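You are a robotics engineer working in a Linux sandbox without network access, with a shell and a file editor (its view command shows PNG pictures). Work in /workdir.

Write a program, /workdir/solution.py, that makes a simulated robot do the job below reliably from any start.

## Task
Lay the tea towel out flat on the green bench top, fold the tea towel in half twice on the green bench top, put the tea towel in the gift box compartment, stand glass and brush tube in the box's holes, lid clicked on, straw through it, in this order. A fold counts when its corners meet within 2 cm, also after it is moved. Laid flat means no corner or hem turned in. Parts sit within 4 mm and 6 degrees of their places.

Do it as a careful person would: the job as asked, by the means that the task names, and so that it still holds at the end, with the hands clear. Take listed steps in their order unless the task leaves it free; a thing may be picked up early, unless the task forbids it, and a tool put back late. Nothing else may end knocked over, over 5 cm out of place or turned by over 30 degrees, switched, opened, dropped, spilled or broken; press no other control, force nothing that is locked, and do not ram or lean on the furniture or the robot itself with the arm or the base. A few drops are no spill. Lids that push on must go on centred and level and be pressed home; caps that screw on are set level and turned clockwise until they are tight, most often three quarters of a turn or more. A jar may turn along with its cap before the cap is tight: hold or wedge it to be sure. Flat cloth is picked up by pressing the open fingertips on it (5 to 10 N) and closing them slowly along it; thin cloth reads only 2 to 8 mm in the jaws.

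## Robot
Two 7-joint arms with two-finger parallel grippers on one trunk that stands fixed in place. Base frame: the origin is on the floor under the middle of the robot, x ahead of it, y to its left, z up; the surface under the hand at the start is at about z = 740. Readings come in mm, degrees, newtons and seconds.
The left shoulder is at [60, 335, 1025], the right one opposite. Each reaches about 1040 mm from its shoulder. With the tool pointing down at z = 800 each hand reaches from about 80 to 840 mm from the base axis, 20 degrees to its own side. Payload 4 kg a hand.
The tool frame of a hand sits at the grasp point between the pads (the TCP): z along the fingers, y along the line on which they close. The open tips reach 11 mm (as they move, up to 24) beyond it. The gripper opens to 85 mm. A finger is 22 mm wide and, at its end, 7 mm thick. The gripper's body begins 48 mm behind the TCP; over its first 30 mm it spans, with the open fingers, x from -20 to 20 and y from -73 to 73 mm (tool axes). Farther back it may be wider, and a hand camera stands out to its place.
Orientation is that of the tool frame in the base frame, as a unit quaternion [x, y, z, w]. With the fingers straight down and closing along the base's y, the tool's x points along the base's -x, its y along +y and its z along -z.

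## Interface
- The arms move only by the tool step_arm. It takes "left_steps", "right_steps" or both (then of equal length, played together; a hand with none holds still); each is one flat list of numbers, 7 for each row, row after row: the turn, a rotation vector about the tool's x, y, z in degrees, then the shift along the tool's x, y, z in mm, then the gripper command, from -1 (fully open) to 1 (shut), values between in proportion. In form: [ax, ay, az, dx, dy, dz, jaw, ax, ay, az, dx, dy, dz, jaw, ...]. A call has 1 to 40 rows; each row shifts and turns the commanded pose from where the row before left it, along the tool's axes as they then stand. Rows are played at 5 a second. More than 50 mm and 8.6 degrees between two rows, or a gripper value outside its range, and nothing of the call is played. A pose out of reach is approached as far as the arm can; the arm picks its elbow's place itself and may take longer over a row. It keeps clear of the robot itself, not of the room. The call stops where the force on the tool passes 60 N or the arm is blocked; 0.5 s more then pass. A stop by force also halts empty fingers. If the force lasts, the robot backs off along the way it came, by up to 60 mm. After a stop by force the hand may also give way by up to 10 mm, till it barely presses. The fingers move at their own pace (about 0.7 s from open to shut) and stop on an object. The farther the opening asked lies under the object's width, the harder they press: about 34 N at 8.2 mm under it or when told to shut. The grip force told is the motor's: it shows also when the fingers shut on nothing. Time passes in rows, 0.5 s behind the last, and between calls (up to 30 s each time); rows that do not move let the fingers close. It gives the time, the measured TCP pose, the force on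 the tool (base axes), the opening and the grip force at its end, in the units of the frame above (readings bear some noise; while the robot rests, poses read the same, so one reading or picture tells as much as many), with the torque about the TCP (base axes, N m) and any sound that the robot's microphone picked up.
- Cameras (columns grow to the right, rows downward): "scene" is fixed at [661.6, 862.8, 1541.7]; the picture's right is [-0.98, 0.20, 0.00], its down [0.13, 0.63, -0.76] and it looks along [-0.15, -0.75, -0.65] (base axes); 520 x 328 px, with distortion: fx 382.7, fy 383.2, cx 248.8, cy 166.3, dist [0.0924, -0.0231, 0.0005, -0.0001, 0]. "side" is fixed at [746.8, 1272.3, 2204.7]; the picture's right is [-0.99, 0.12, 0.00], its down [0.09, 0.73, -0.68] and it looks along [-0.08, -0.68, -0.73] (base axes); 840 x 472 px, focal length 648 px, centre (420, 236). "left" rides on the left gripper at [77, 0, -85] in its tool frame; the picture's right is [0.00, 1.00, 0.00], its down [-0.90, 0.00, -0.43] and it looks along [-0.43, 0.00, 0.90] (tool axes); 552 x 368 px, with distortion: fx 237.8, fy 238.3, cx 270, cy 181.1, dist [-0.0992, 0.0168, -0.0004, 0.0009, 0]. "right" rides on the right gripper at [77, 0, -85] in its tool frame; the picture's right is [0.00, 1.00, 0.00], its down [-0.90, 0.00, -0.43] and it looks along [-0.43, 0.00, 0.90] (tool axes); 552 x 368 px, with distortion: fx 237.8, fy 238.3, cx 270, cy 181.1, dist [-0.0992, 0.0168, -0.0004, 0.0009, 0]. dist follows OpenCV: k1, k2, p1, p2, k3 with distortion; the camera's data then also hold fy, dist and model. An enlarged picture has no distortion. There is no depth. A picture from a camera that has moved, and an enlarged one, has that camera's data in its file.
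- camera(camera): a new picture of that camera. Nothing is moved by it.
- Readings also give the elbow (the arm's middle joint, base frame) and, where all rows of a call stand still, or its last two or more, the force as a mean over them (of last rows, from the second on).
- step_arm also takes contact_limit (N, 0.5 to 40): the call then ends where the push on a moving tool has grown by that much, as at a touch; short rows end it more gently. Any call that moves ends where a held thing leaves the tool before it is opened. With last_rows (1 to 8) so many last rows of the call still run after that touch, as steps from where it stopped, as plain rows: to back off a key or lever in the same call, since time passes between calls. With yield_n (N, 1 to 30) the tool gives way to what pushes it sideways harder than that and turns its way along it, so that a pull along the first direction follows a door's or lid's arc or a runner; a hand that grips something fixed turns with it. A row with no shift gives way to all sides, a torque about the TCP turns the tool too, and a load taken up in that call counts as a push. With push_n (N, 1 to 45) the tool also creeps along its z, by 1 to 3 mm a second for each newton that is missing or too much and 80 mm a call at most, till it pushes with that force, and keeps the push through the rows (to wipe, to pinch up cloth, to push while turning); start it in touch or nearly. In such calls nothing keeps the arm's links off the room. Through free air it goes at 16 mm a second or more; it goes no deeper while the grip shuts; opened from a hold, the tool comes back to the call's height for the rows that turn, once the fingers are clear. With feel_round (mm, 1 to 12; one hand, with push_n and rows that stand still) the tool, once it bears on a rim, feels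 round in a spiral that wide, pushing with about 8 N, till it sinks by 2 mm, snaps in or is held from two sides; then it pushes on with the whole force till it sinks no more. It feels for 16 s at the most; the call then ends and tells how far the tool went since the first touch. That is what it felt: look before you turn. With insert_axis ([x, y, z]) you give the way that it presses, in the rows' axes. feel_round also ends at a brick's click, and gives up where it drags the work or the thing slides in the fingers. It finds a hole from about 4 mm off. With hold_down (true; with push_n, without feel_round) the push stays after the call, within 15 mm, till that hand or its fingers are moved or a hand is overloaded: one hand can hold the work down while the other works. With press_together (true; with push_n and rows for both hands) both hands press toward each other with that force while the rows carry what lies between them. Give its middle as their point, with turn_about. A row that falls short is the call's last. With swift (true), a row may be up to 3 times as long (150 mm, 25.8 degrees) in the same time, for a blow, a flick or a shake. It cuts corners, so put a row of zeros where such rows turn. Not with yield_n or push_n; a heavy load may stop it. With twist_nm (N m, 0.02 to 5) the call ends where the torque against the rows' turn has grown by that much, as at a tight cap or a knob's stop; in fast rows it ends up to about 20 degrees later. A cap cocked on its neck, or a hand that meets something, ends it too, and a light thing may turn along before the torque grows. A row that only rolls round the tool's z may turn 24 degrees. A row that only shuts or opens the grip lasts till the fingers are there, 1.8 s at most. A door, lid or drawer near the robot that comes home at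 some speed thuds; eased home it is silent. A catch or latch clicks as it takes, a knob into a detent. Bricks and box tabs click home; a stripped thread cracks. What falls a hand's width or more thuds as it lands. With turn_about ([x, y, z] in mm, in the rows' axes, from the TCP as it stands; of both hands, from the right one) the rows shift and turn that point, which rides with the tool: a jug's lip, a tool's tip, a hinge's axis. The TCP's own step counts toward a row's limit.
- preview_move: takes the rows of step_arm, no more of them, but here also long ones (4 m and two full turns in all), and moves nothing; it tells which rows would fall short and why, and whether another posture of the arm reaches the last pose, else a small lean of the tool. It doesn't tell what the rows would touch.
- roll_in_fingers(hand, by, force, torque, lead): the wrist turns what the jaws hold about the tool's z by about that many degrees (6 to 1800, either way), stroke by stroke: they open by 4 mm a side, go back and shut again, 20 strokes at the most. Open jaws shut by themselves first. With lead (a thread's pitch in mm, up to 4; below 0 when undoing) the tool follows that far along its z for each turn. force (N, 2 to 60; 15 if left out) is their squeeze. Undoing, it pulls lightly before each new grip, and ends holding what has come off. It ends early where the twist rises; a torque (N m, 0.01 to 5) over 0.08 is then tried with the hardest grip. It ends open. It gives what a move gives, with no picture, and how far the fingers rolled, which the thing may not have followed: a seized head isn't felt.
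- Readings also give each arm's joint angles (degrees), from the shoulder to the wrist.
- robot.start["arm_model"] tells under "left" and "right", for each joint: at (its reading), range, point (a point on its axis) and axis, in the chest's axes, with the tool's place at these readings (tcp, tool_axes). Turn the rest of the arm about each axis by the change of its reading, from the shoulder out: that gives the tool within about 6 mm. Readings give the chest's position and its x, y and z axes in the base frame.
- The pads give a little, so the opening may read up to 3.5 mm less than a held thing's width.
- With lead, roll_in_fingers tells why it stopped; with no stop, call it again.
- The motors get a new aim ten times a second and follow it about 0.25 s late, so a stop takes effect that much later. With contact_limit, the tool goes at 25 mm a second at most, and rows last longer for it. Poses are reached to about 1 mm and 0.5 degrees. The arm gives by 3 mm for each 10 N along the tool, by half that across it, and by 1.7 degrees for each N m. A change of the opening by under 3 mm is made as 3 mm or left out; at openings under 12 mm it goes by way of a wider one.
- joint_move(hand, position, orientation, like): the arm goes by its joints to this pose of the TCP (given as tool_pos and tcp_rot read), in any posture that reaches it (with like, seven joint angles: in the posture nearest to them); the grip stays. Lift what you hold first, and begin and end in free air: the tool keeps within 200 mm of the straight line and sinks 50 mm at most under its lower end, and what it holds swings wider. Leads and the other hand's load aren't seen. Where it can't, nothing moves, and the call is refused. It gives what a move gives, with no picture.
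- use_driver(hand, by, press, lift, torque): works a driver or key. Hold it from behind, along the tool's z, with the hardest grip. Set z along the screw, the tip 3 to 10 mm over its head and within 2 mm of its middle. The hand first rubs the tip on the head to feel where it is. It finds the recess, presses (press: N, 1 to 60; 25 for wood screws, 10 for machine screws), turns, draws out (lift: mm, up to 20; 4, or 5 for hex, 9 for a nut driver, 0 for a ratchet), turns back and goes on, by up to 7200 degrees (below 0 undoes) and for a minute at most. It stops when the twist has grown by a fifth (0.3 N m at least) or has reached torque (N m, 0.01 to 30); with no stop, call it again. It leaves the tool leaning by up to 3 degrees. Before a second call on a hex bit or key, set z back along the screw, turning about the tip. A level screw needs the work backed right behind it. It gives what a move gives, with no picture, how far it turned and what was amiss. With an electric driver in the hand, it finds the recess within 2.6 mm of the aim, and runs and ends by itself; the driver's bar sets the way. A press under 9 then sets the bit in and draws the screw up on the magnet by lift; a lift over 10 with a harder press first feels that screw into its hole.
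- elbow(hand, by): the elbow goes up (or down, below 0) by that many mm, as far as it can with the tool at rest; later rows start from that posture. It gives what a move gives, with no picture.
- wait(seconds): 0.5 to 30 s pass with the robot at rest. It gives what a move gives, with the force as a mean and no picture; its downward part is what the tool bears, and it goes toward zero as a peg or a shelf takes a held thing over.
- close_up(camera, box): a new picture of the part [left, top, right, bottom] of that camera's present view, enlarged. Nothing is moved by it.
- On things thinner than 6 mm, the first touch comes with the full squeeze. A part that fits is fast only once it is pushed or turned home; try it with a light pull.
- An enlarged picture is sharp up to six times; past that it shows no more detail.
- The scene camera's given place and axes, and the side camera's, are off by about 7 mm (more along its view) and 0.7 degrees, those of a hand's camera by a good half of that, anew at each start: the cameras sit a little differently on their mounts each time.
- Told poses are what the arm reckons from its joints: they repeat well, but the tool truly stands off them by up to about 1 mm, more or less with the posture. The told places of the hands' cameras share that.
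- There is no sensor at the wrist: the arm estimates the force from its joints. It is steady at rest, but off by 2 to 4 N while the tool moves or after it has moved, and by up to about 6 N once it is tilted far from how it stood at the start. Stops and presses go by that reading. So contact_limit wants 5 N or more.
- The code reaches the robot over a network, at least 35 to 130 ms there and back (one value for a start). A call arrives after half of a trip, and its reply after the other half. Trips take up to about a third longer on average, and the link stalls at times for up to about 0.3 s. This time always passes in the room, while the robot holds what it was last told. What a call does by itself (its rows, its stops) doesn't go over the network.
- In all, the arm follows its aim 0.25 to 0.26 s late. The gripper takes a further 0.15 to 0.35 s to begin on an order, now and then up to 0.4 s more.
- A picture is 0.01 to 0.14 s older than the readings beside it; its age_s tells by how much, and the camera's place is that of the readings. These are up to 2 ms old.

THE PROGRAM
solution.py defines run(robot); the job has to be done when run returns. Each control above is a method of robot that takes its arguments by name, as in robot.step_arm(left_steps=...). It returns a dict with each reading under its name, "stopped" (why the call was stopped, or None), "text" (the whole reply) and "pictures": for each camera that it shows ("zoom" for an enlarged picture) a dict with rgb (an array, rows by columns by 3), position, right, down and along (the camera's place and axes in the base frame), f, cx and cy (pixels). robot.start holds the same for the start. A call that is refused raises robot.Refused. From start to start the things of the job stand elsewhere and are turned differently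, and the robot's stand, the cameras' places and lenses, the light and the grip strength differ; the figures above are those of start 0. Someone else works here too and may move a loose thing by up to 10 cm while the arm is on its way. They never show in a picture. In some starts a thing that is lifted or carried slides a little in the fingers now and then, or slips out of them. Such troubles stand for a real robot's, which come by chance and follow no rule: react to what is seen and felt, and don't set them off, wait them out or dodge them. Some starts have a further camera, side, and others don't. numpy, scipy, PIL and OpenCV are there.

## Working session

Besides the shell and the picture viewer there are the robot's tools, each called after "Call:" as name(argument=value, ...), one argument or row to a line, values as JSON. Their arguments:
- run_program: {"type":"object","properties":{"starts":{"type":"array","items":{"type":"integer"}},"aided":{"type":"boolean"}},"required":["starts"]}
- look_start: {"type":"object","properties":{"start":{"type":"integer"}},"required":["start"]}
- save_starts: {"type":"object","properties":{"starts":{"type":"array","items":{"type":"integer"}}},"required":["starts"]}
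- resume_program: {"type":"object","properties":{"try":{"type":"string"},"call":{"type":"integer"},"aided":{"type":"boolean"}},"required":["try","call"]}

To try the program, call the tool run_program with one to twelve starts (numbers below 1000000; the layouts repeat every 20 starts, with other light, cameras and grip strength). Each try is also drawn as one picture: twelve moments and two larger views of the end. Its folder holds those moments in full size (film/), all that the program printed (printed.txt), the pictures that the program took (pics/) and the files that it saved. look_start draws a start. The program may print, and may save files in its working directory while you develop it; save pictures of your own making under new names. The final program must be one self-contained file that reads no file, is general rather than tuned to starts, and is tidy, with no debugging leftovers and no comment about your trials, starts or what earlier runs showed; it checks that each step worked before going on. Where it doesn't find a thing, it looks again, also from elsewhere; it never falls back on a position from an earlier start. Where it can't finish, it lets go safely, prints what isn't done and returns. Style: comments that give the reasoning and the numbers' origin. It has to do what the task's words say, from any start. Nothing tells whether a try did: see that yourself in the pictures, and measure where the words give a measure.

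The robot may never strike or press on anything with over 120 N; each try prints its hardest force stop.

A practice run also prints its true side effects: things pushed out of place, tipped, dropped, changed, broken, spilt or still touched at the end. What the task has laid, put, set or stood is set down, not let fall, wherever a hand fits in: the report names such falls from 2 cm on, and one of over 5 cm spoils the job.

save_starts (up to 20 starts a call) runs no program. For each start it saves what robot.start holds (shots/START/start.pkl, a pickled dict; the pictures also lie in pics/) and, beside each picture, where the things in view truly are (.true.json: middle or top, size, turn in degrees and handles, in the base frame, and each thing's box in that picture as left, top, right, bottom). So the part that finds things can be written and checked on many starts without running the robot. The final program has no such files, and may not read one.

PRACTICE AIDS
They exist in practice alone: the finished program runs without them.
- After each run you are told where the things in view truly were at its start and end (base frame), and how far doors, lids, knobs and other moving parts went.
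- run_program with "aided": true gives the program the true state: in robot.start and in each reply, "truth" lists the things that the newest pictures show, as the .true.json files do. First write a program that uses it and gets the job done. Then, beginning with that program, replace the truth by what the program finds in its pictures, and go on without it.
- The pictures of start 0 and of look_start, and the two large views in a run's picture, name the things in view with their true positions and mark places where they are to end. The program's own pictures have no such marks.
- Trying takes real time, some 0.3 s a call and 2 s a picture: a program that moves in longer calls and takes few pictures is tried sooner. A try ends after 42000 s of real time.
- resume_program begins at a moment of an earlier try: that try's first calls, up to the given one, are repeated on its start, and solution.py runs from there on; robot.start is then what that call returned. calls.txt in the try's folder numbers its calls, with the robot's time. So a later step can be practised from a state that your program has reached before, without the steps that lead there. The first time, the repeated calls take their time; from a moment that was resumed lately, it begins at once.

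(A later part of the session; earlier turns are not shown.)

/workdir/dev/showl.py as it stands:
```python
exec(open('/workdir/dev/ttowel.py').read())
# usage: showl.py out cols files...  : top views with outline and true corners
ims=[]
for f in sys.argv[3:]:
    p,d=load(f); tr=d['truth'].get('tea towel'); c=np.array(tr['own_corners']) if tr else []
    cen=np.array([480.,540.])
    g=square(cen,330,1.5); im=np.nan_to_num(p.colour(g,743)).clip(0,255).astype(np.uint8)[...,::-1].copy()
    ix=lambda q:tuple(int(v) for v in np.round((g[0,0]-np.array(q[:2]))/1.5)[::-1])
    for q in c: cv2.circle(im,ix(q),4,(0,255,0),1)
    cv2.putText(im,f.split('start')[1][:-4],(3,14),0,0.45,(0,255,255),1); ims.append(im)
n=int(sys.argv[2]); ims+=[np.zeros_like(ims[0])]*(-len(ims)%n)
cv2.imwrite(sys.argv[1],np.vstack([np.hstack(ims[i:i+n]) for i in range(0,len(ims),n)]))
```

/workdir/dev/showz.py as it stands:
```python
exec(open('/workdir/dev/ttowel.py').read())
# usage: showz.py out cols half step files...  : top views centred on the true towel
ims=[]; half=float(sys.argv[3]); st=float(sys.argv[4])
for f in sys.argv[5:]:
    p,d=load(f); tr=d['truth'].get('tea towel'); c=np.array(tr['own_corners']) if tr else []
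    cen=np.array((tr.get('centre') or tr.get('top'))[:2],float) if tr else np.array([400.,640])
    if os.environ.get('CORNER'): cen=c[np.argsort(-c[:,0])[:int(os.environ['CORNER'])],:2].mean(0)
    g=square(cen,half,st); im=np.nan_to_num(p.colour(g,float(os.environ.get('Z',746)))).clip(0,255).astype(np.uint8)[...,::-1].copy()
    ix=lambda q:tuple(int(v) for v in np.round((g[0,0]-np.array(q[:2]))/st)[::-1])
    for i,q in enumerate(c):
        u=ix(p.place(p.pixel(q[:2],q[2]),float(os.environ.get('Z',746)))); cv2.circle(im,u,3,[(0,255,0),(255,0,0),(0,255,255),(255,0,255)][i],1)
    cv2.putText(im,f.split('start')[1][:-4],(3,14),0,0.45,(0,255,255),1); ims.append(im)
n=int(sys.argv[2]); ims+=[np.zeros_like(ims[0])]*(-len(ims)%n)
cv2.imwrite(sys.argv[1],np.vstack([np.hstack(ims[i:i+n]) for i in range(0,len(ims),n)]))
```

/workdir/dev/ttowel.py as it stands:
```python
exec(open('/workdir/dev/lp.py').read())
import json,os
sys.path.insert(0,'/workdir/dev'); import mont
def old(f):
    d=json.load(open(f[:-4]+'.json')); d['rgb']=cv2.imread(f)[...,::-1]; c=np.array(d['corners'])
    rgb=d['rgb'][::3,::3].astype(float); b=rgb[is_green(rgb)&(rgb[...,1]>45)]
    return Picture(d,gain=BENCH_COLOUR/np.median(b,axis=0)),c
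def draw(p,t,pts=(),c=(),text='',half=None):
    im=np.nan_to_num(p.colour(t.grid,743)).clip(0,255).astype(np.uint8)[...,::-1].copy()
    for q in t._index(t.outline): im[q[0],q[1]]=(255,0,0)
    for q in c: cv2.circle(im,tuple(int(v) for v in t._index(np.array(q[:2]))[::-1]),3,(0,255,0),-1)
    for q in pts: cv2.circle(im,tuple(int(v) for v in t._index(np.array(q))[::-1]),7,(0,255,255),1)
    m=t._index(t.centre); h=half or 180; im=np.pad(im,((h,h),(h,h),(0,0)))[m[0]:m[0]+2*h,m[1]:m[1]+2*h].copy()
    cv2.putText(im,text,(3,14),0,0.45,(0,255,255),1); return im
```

```bash
cd /workdir; grep -E "^(LOOK|     true|STATE|  PINCH|THIRD)" runs/027_start3/log.txt | sed -n '8,48p' | cut -c1-150; f=""; for s in 3 ; do f="$f $(ls runs/027_start$s/s*_state.png | sed -n '3,10p')"; done; python dev/showz.py v/m.png 4 250 1.25 $f
```

```text
     true [[726, 804, 753], [620, 682, 741], [435, 455, 760], [475, 609, 741]] open 0.34 top 790.0 sides [162, 293, 160, 318] diag 454 162
STATE 0.3 patches [0, 249, 409, 254] sides [163, 454, 30, 350] skew -123 []
  PINCH left OK [449.2, 464.1] yaw 42 W 58 lean [0.1, -0.1] F 6.9 w 1.7
LOOK 14 tail t 87.1 real 723 ['', 0.28, [502.0, 508.0], 62, 287, 151]
     true [[445, 375, 743], [555, 522, 741], [711, 793, 788], [662, 644, 742]] open 0.47 top 793.0 sides [183, 316, 163, 345] diag 497 162
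  PINCH right OK [459.1, 403.0] yaw -118 W 58 lean [10.7, 19.5] F 8.5 w 2.9
LOOK 15 diag t 106.1 real 1055 ['whole', 0.59, [420.0, 551.0], 92, 466, 243]
     true [[325, 292, 774], [538, 444, 742], [291, 774, 746], [537, 651, 743]] open 0.58 top 774.0 sides [263, 412, 275, 418] diag 484 207
THIRD [538.5, 651.4] 399 [-1.5, -0.4]
  PINCH left OK [507.0, 639.6] yaw 237 W 52 lean [-1.7, 0.9] F 6.4 w 2.3
LOOK 16 state t 129.5 real 1410 ['whole', 0.98, [431.0, 524.0], 89, 450, 300]
     true [[571, 310, 765], [291, 314, 741], [294, 749, 744], [578, 715, 741]] open 0.94 top 765.0 sides [281, 435, 286, 405] diag 519 493
STATE 1.0 patches [247, 477, 481, 301] sides [288, 435, 285, 421] skew 39 []
LOOK 17 state t 152.8 real 1499 ['whole', 0.99, [450.0, 496.0], 91, 452, 298]
     true [[598, 281, 754], [314, 286, 741], [304, 717, 744], [591, 702, 741]] open 0.98 top 754.0 sides [284, 431, 287, 421] diag 525 499
STATE 1.0 patches [267, 477, 465, 375] sides [289, 432, 285, 429] skew 32 ['ironed']
  PINCH right OK [333.4, 312.8] yaw -89 W 52 lean [1.9, 0.3] F 6.2 w 2.9
  PINCH left OK [325.6, 690.8] yaw 271 W 52 lean [2.0, 0.1] F 1.4 w 2.3
LOOK 18 state t 176.4 real 1667 ['whole', 0.99, [427.0, 509.0], 92, 442, 297]
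     true [[580, 297, 748], [288, 300, 741], [276, 713, 749], [544, 711, 741]] open 0.96 top 759.0 sides [292, 413, 268, 415] diag 515 484
STATE 1.0 patches [551, 418, 130, 189] sides [294, 415, 270, 439] skew 17 []
LOOK 19 state t 197.5 real 1748 ['whole', 1.03, [462.0, 557.0], 89, 441, 300]
     true [[608, 338, 747], [314, 344, 741], [313, 779, 741], [591, 755, 741]] open 0.99 top 748.0 sides [294, 435, 279, 417] diag 530 495
STATE 1.0 patches [573, 454, 432, 236] sides [295, 435, 277, 436] skew 22 ['ironed']
  PINCH right OK [334.1, 370.8] yaw -90 W 52 lean [2.4, 8.5] F 6.5 w 2.9
  PINCH left OK [335.4, 751.8] yaw 270 W 52 lean [2.2, -0.1] F 2.8 w 2.3
LOOK 20 state t 222.1 real 1996 ['whole', 1.02, [433.0, 509.0], 90, 445, 297]
     true [[580, 290, 747], [288, 297, 741], [284, 725, 744], [559, 708, 741]] open 0.99 top 754.0 sides [292, 428, 275, 418] diag 526 492
STATE 1.0 patches [571, 425, 423, 238] sides [291, 430, 274, 440] skew 22 []
LOOK 21 state t 245.0 real 2117 ['whole', 1.04, [439.0, 517.0], 89, 443, 302]
     true [[585, 297, 746], [291, 304, 741], [291, 739, 741], [571, 716, 741]] open 1.0 top 748.0 sides [294, 435, 280, 419] diag 530 498
STATE 1.0 patches [562, 441, 418, 256] sides [295, 435, 280, 439] skew 19 ['ironed']
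  PINCH right OK [310.2, 330.2] yaw -90 W 52 lean [2.5, 0.1] F 3.9 w 2.9
  PINCH left OK [312.8, 711.3] yaw 270 W 52 lean [2.1, -0.0] F 6.7 w 2.3
LOOK 22 state t 269.1 real 2351 ['whole', 1.02, [433.0, 510.0], 90, 445, 299]
     true [[579, 290, 747], [285, 298, 741], [283, 727, 742], [561, 709, 741]] open 0.98 top 750.0 sides [294, 429, 278, 419] diag 527 495
STATE 1.0 patches [582, 407, 420, 245] sides [295, 430, 296, 418] skew 27 []
LOOK 27 state t 306.7 real 2496 ['whole', 1.03, [455.0, 548.0], 88, 442, 302]
     true [[598, 326, 746], [302, 337, 741], [309, 771, 741], [589, 746, 741]] open 1.0 top 746.0 sides [296, 434, 281, 420] diag 530 499
STATE 1.0 patches [587, 456, 459, 267] sides [297, 435, 299, 418] skew 22 []
LOOK 28 state t 328.5 real 2574 ['whole', 1.03, [412.0, 549.0], 89, 444, 302]
```

View /workdir/v/m.png

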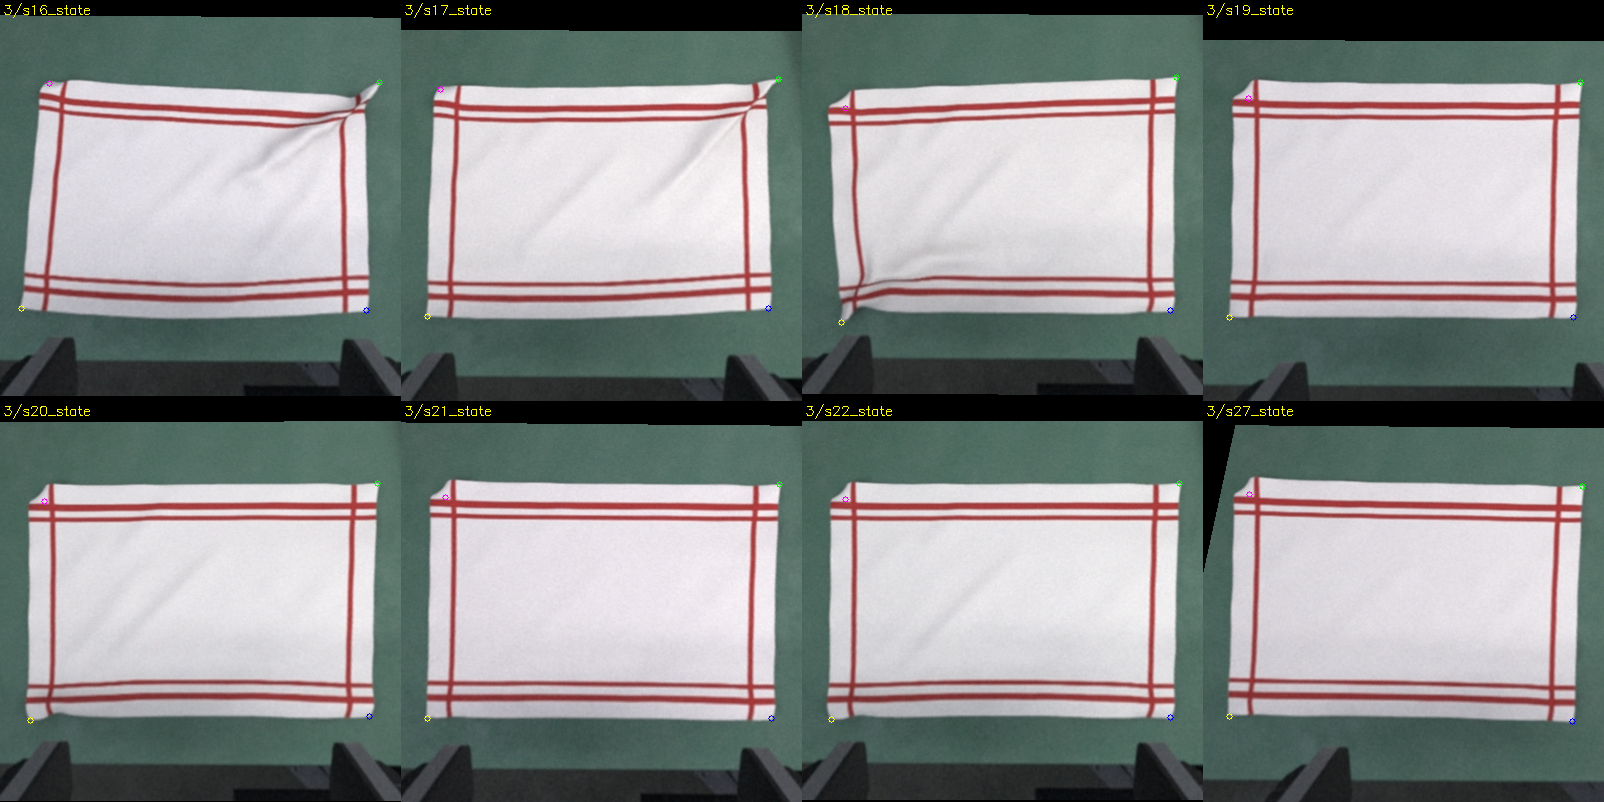

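```bash
cd /workdir; f="$(ls runs/027_start14/s*_state.png | tail -7) $(ls runs/027_start0/s*_state.png | tail -6) $(ls runs/027_start4/s*_state.png | tail -8|head -2)"; python dev/showz.py v/m.png 5 245 1.5 $f
```

```text
(no output)
```

View /workdir/v/m.png

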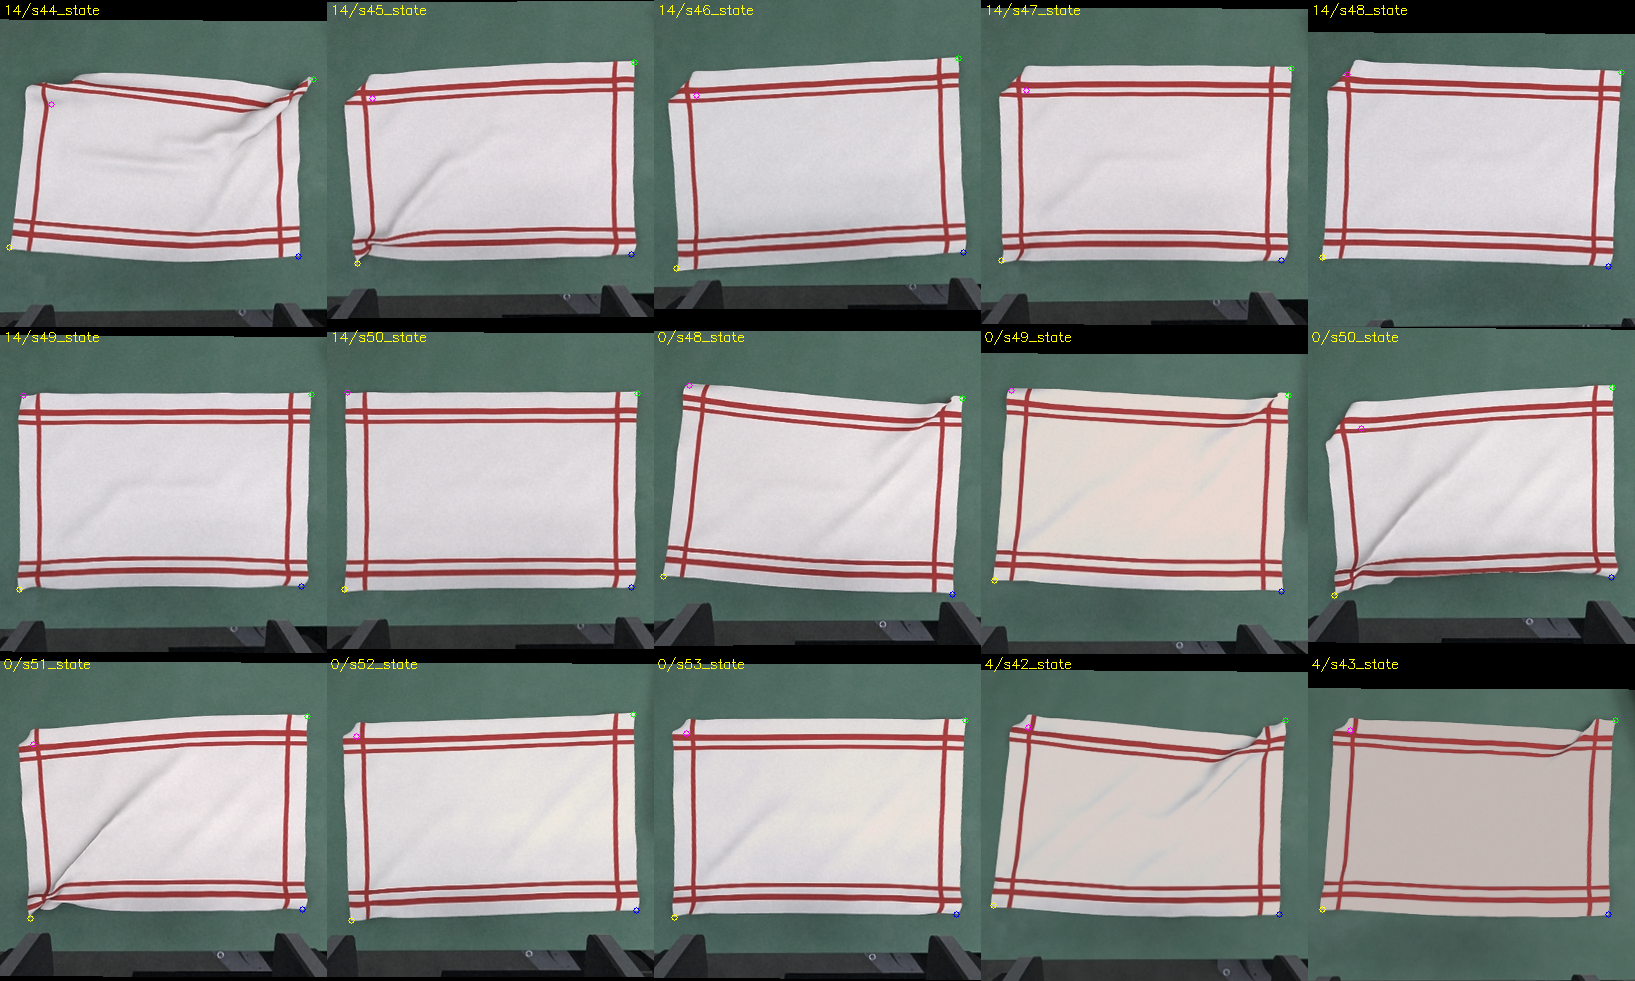

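```bash
cd /workdir; grep -E "^(LOOK|     true|  PINCH|THIRD|LONG)" runs/027_start5/log.txt | sed -n '1,36p' | cut -c1-150; f="$(ls runs/027_start5/s*_{state,diag}.png | sort | head -12)  $(ls runs/027_start11/s*_{state,diag}.png | sort | tail -16 | head -8)"; python dev/showl.py v/m0.png 5 $f; python -c "
import cv2; i=cv2.imread('v/m0.png'); cv2.imwrite('v/m.png',cv2.resize(i,None,fx=.72,fy=.72,interpolation=cv2.INTER_AREA))"
```

```text
LOOK 11 state t 41.2 real 137 ['whole', 0.23, [421.0, 468.0], 21, 219, 213]
     true [[481, 603, 755], [504, 536, 747], [357, 334, 741], [393, 563, 741]] open 0.23 top 800.0 sides [71, 249, 231, 97] diag 296 114
  PINCH left OK [367.8, 354.9] yaw 66 W 58 lean [0.1, -0.1] F 8.5 w 2.3
LOOK 12 tail t 64.4 real 447 ['', 0.26, [531.0, 467.0], 54, 266, 162]
     true [[449, 362, 742], [613, 449, 741], [721, 792, 788], [591, 558, 744]] open 0.4 top 797.0 sides [185, 362, 271, 242] diag 510 111
LONG 493 [449.2, 362.5]
  PINCH right OK [464.7, 389.4] yaw -120 W 58 lean [10.3, 17.9] F 3.1 w 2.3
LOOK 13 diag t 85.5 real 826 ['whole', 0.46, [332.0, 474.0], 119, 427, 260]
     true [[321, 233, 768], [536, 372, 741], [338, 723, 742], [452, 502, 741]] open 0.46 top 768.0 sides [257, 402, 248, 300] diag 490 154
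THIRD [409.0, 570.9] 346 [43.0, -68.9]
  PINCH left OK [382.8, 549.8] yaw 255 W 52 lean [-1.8, 0.3] F 8.1 w 4.4
LOOK 14 state t 108.4 real 1160 ['whole', 0.35, [509.0, 457.0], 90, 499, 154]
     true [[530, 209, 741], [430, 421, 744], [435, 702, 749], [495, 533, 745]] open 0.37 top 783.0 sides [234, 281, 179, 325] diag 502 129
  PINCH left OK [446.7, 683.5] yaw 291 W 58 lean [-0.1, 0.1] F 4.5 w 3.1
LOOK 15 tail t 129.7 real 1376 ['', 0.29, [515.0, 481.0], 65, 266, 186]
     true [[404, 385, 741], [533, 465, 741], [723, 792, 787], [538, 646, 745]] open 0.43 top 790.0 sides [151, 380, 239, 293] diag 519 181
LONG 500 [405.3, 385.1]
  PINCH right OK [426.7, 407.5] yaw -134 W 58 lean [14.8, 15.6] F 7.2 w 2.7
LOOK 16 diag t 149.6 real 1570 ['whole', 0.57, [416.0, 482.0], 92, 497, 224]
     true [[319, 226, 757], [514, 367, 764], [307, 722, 755], [523, 563, 741]] open 0.56 top 778.0 sides [240, 411, 268, 394] diag 496 197
THIRD [524.5, 561.9] 384 [-1.5, 1.1]
  PINCH left OK [493.2, 549.7] yaw 238 W 52 lean [-1.4, 0.9] F 7.7 w 2.3
LOOK 17 state t 173.3 real 1812 ['whole', 0.48, [524.0, 498.0], 118, 524, 234]
     true [[558, 238, 744], [502, 451, 741], [299, 672, 748], [584, 629, 741]] open 0.49 top 762.0 sides [220, 300, 288, 391] diag 505 195
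  PINCH left OK [551.9, 240.7] yaw 98 W 58 lean [0.0, -0.2] F 6.9 w 2.7
LOOK 18 tail t 196.4 real 2044 ['', 0.22, [551.0, 460.0], 59, 259, 145]
     true [[717, 775, 773], [569, 652, 741], [462, 361, 741], [480, 486, 741]] open 0.38 top 788.0 sides [195, 310, 126, 375] diag 487 188
LONG 487 [462.4, 362.0]
  PINCH right OK [483.3, 384.9] yaw -132 W 58 lean [15.0, 16.3] F 4.7 w 2.7
LOOK 19 diag t 217.0 real 2316 ['whole', 0.56, [411.0, 481.0], 94, 483, 231]
     true [[321, 701, 741], [470, 561, 741], [313, 209, 779], [531, 365, 754]] open 0.55 top 779.0 sides [204, 387, 269, 396] diag 493 205
THIRD [485.5, 594.9] 395 [-15.5, -33.9]
  PINCH left MISS [456.0, 578.8] yaw 245 W 52 lean [-1.8, 0.6] F 9.1 w 0.0
  PINCH left OK [452.4, 580.5] yaw 245 W 60 lean [-1.9, 0.8] F 5.4 w 4.0
LOOK 20 state t 247.9 real 2612 ['whole', 0.39, [528.0, 476.0], 105, 522, 186]
     true [[392, 697, 752], [543, 612, 741], [544, 215, 747], [473, 449, 741]] open 0.39 top 768.0 sides [173, 397, 244, 261] diag 505 177
```

View /workdir/v/m.png

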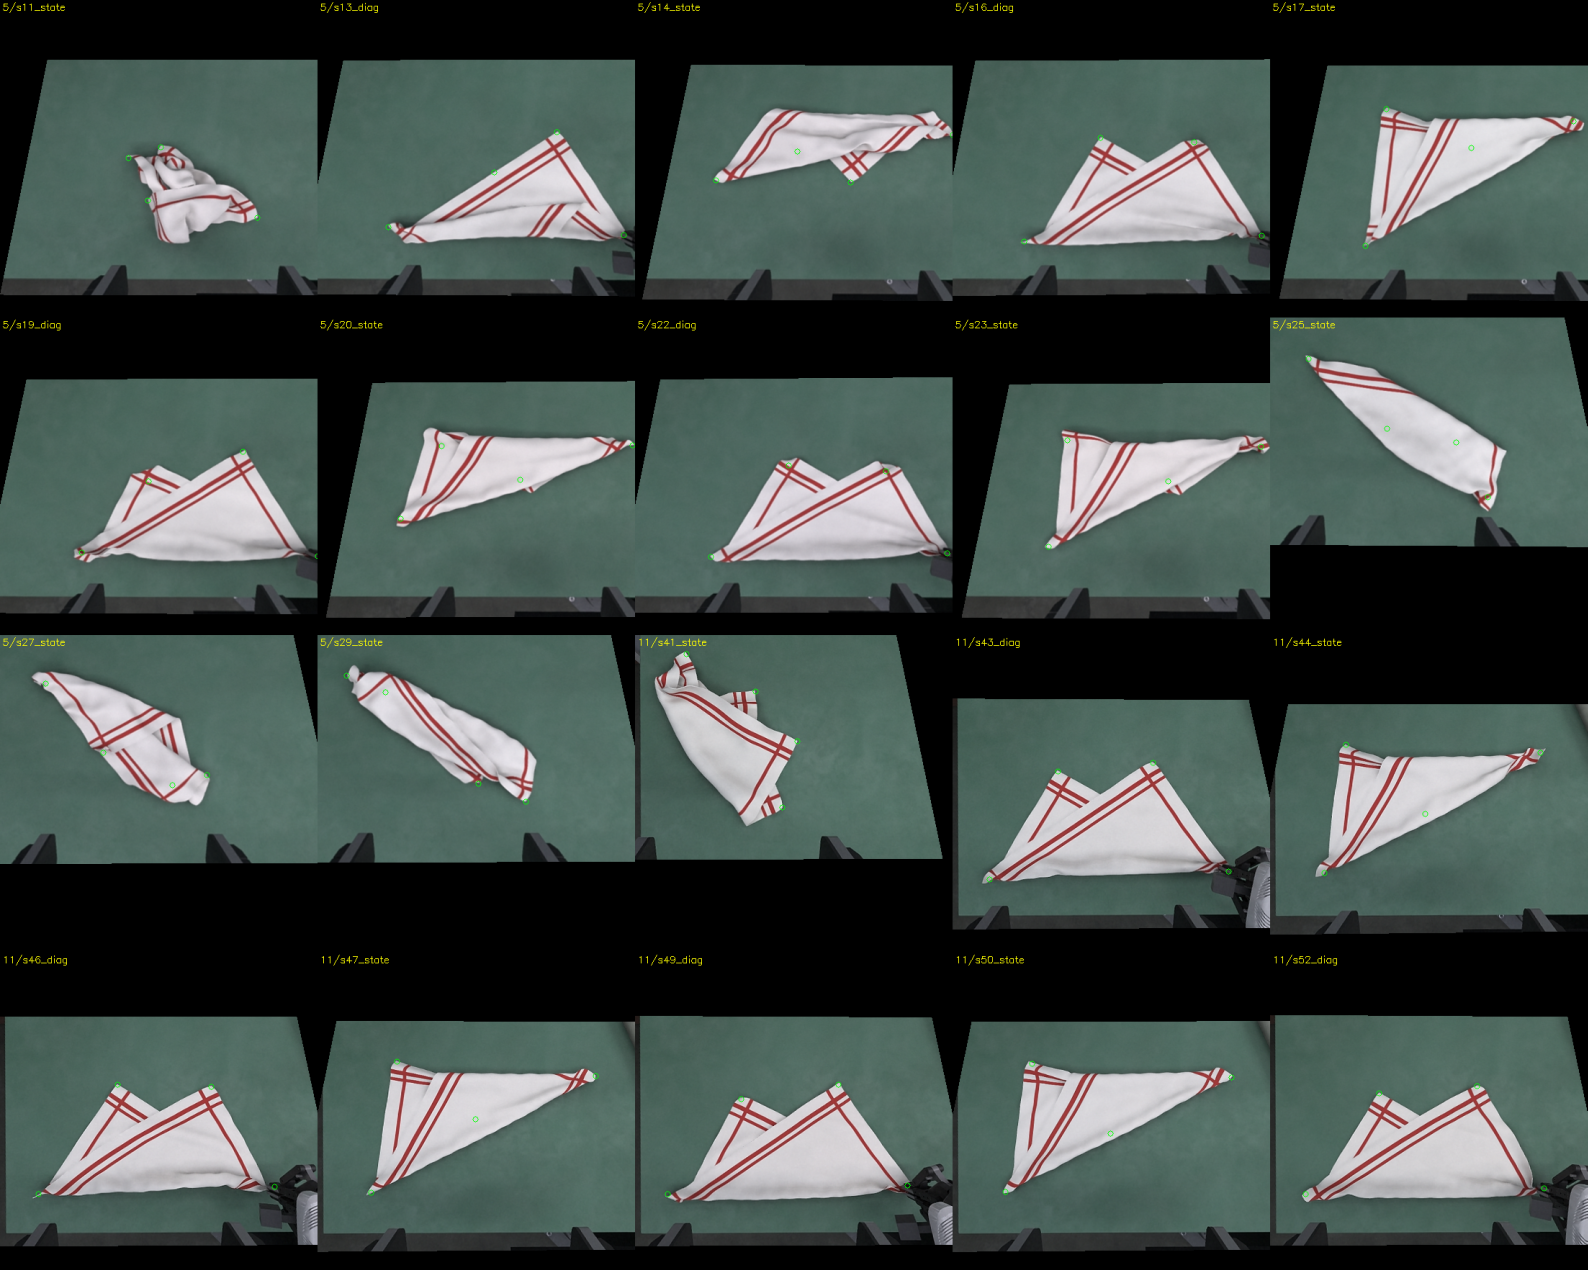

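```bash
cd /workdir; ls; ls f; wc -l f/*.py; cat f/build.sh; cat f/a_head.py f/b_picture.py
```

```text
__pycache__
dev
f
f022
f023
pics
runs
shots
solution.py
start0
v
a_head.py
b_picture.py
build.sh
c_arms.py
d_eyes.py
e_scene.py
f_towel.py
g_cloth.py
g_steps.py
h_rigid.py
t_cloth.py
t_exp1.py
t_exp2.py
t_full.py
t_rigid.py
   57 f/a_head.py
   85 f/b_picture.py
  169 f/c_arms.py
  170 f/d_eyes.py
   63 f/e_scene.py
  101 f/f_towel.py
  221 f/g_cloth.py
  381 f/g_steps.py
  202 f/h_rigid.py
   12 f/t_cloth.py
   42 f/t_exp1.py
   27 f/t_exp2.py
   26 f/t_full.py
    8 f/t_rigid.py
 1564 total
#!/bin/bash
# usage: build.sh tail [python lines]
cd /workdir/f; (cat [a-s]_*.py $1.py; echo "$2") > ../solution.py; python3 -m py_compile ../solution.py
"""Pack a gift box: flatten and twice fold a tea towel, then stand glass, brush tube, lid and straw."""
import re
from collections import namedtuple

import cv2
import numpy as np
from scipy.optimize import least_squares
from scipy.spatial.transform import Rotation

BENCH = 740.0
SHOULDER = {'left': np.array([60., 335., 1025.]), 'right': np.array([60., -335., 1025.])}
HANDS = ('left', 'right')
KEEP = np.nan  # in an aim: leave this value as it is


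class Failed(Exception):
    """A step did not work."""


# ---------------------------------------------------------------- plane geometry

def unit(v):
    v = np.asarray(v, float)
    return v / (np.linalg.norm(v) + 1e-9)


def length(v):
    return float(np.linalg.norm(v))


def toward(angle):
    """Unit vector(s) of a heading in degrees."""
    return np.stack([np.cos(np.radians(angle)), np.sin(np.radians(angle))], -1)


def heading(v):
    return float(np.degrees(np.arctan2(v[1], v[0])))


def left_of(v):
    return np.array([-v[1], v[0]])


def turned(v, angle):
    c, s = toward(angle)
    return np.array([c * v[0] - s * v[1], s * v[0] + c * v[1]])


def nearest(angle, to, period=360):
    """The angle, changed by whole periods so that it comes nearest to another."""
    return to + (angle - to + period / 2) % period - period / 2


import time, pickle, traceback  #DBG
T0 = time.time(); CFG = {}; NSHOT = [0]  #DBG
def log(*a):  #DBG
    open('log.txt', 'a').write(' '.join(str(np.round(x, 1).tolist()) if isinstance(x, (np.ndarray, float)) else str(x) for x in a) + '\n')  #DBG
# ---------------------------------------------------------------- pictures

class Picture:
    """One camera picture with its geometry. mount is the camera's shift (mm) and turn (degrees)
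    against its told place, in its own axes."""

    def __init__(self, data, mount=np.zeros(6), gain=np.ones(3)):
        self.data = data
        self.rgb = data['rgb'].astype(np.float32) * np.float32(gain) if 'rgb' in data else None
        told = np.array([data['right'], data['down'], data['along']], float)
        self.position = np.array(data['position'], float) + mount[:3] @ told
        self.axes = Rotation.from_rotvec(mount[3:], degrees=True).as_matrix() @ told
        self.focal = np.array([data['f'], data.get('fy', data['f'])])
        self.centre = np.array([data['cx'], data['cy']])
        self.dist = np.array(data.get('dist', np.zeros(5)), float)

    def _bend(self, q):
        k1, k2, p1, p2, _ = self.dist
        x, y = q[..., 0], q[..., 1]
        r2 = x * x + y * y
        g = 1 + k1 * r2 + k2 * r2 * r2
        return np.stack([x * g + 2 * p1 * x * y + p2 * (r2 + 2 * x * x),
                         y * g + p1 * (r2 + 2 * y * y) + 2 * p2 * x * y], -1)

    def pixel(self, xy, z):
        """Where points at height z show; points behind or far beside the view land off the picture."""
        xy = np.asarray(xy, float)
        d = (np.concatenate([xy, np.broadcast_to(z, xy.shape[:-1])[..., None]], -1) - self.position) @ self.axes.T
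        q = np.clip(d[..., :2] / np.maximum(d[..., 2:], 1e-3), -3, 3)
        return self.centre + self.focal * self._bend(q)

    def place(self, pixel, z):
        """The points at height z that show at these pixels."""
        seen = (np.asarray(pixel, float) - self.centre) / self.focal
        q = seen
        for _ in range(8):
            q = q + seen - self._bend(q)
        ray = q @ self.axes[:2] + self.axes[2]
        return self.position[:2] + ray[..., :2] * ((z - self.position[2]) / ray[..., 2:])

    def colour(self, xy, z):
        """Colours on a 2D array of points at height z; NaN outside the picture."""
        uv = (self.pixel(xy, z) - 0.5).astype(np.float32)
        return cv2.remap(self.rgb, uv[..., 0], uv[..., 1], cv2.INTER_LINEAR, borderValue=(np.nan,) * 3)

    def circle(self, near, z, radius, search, line=0.0):
        """Finds a level circle within search mm of near: an edge, or a dark line that many mm wide.
        Gives its centre, the share of its round that was seen, its radius and the points seen."""
        step = max(0.25, (self.position[2] - z) / self.focal[0] / 2)
        smooth = max(2 * step, 0.6)

        def strength(centres, radii, angles):
            rays = toward(angles)[:, None, :]
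            at = lambda more: self.colour((centres[:, None, None, :] + rays * (radii + more)[:, None])
                                          .reshape(len(centres), -1, 2), z)
            if line:
                inside = (at(-line / 3) + at(0) + at(line / 3)) / 3
                s = (np.minimum(at(-line - smooth / 2), at(line + smooth / 2)) - inside).mean(-1)
            else:
                s = np.linalg.norm(at(smooth) - at(-smooth), axis=-1)
            return np.nan_to_num(s).clip(0).reshape(len(centres), len(angles), len(radii))

        # The votes saturate, so that a whole faint circle beats a part of a strong one.
        span = np.arange(-search, search + 0.01, smooth)
        grid = np.stack(np.meshgrid(span, span), -1).reshape(-1, 2)[:32000] + near
        votes = np.tanh(strength(grid, np.array([radius]), np.arange(0, 360, 10.)) / 25).mean((1, 2))
        centre, size = grid[np.argmax(votes)], radius
        angles = np.arange(0, 360, 5.)
        for band in (2.5 * smooth, 2 * smooth):
            radii = size + np.linspace(-band, band, 21)
            s = strength(centre[None], radii, angles)[0]
            top = s.argmax(1)
            good = (s.max(1) > 10) & (top > 0) & (top < 20)
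            if good.sum() < 15:
                return centre, 0.0, size, None
            weight = (s - 0.7 * s.max(1, keepdims=True)).clip(0) * (abs(np.arange(21) - top[:, None]) < 6) + 1e-9
            points = (centre + toward(angles) * (weight @ radii / weight.sum(1))[:, None])[good]
            miss = lambda p: np.linalg.norm(points - p[:2], axis=1) - p[2]
            fit = least_squares(lambda p: np.r_[miss(p), 0.5 * (p[2] - radius)], [*centre, size],
                                loss='cauchy', f_scale=0.3 * smooth).x
            centre, size = fit[:2], fit[2]
        on = abs(miss(fit)) < 0.8 * smooth
        return centre, on.sum() / len(angles), size, points[on]
```

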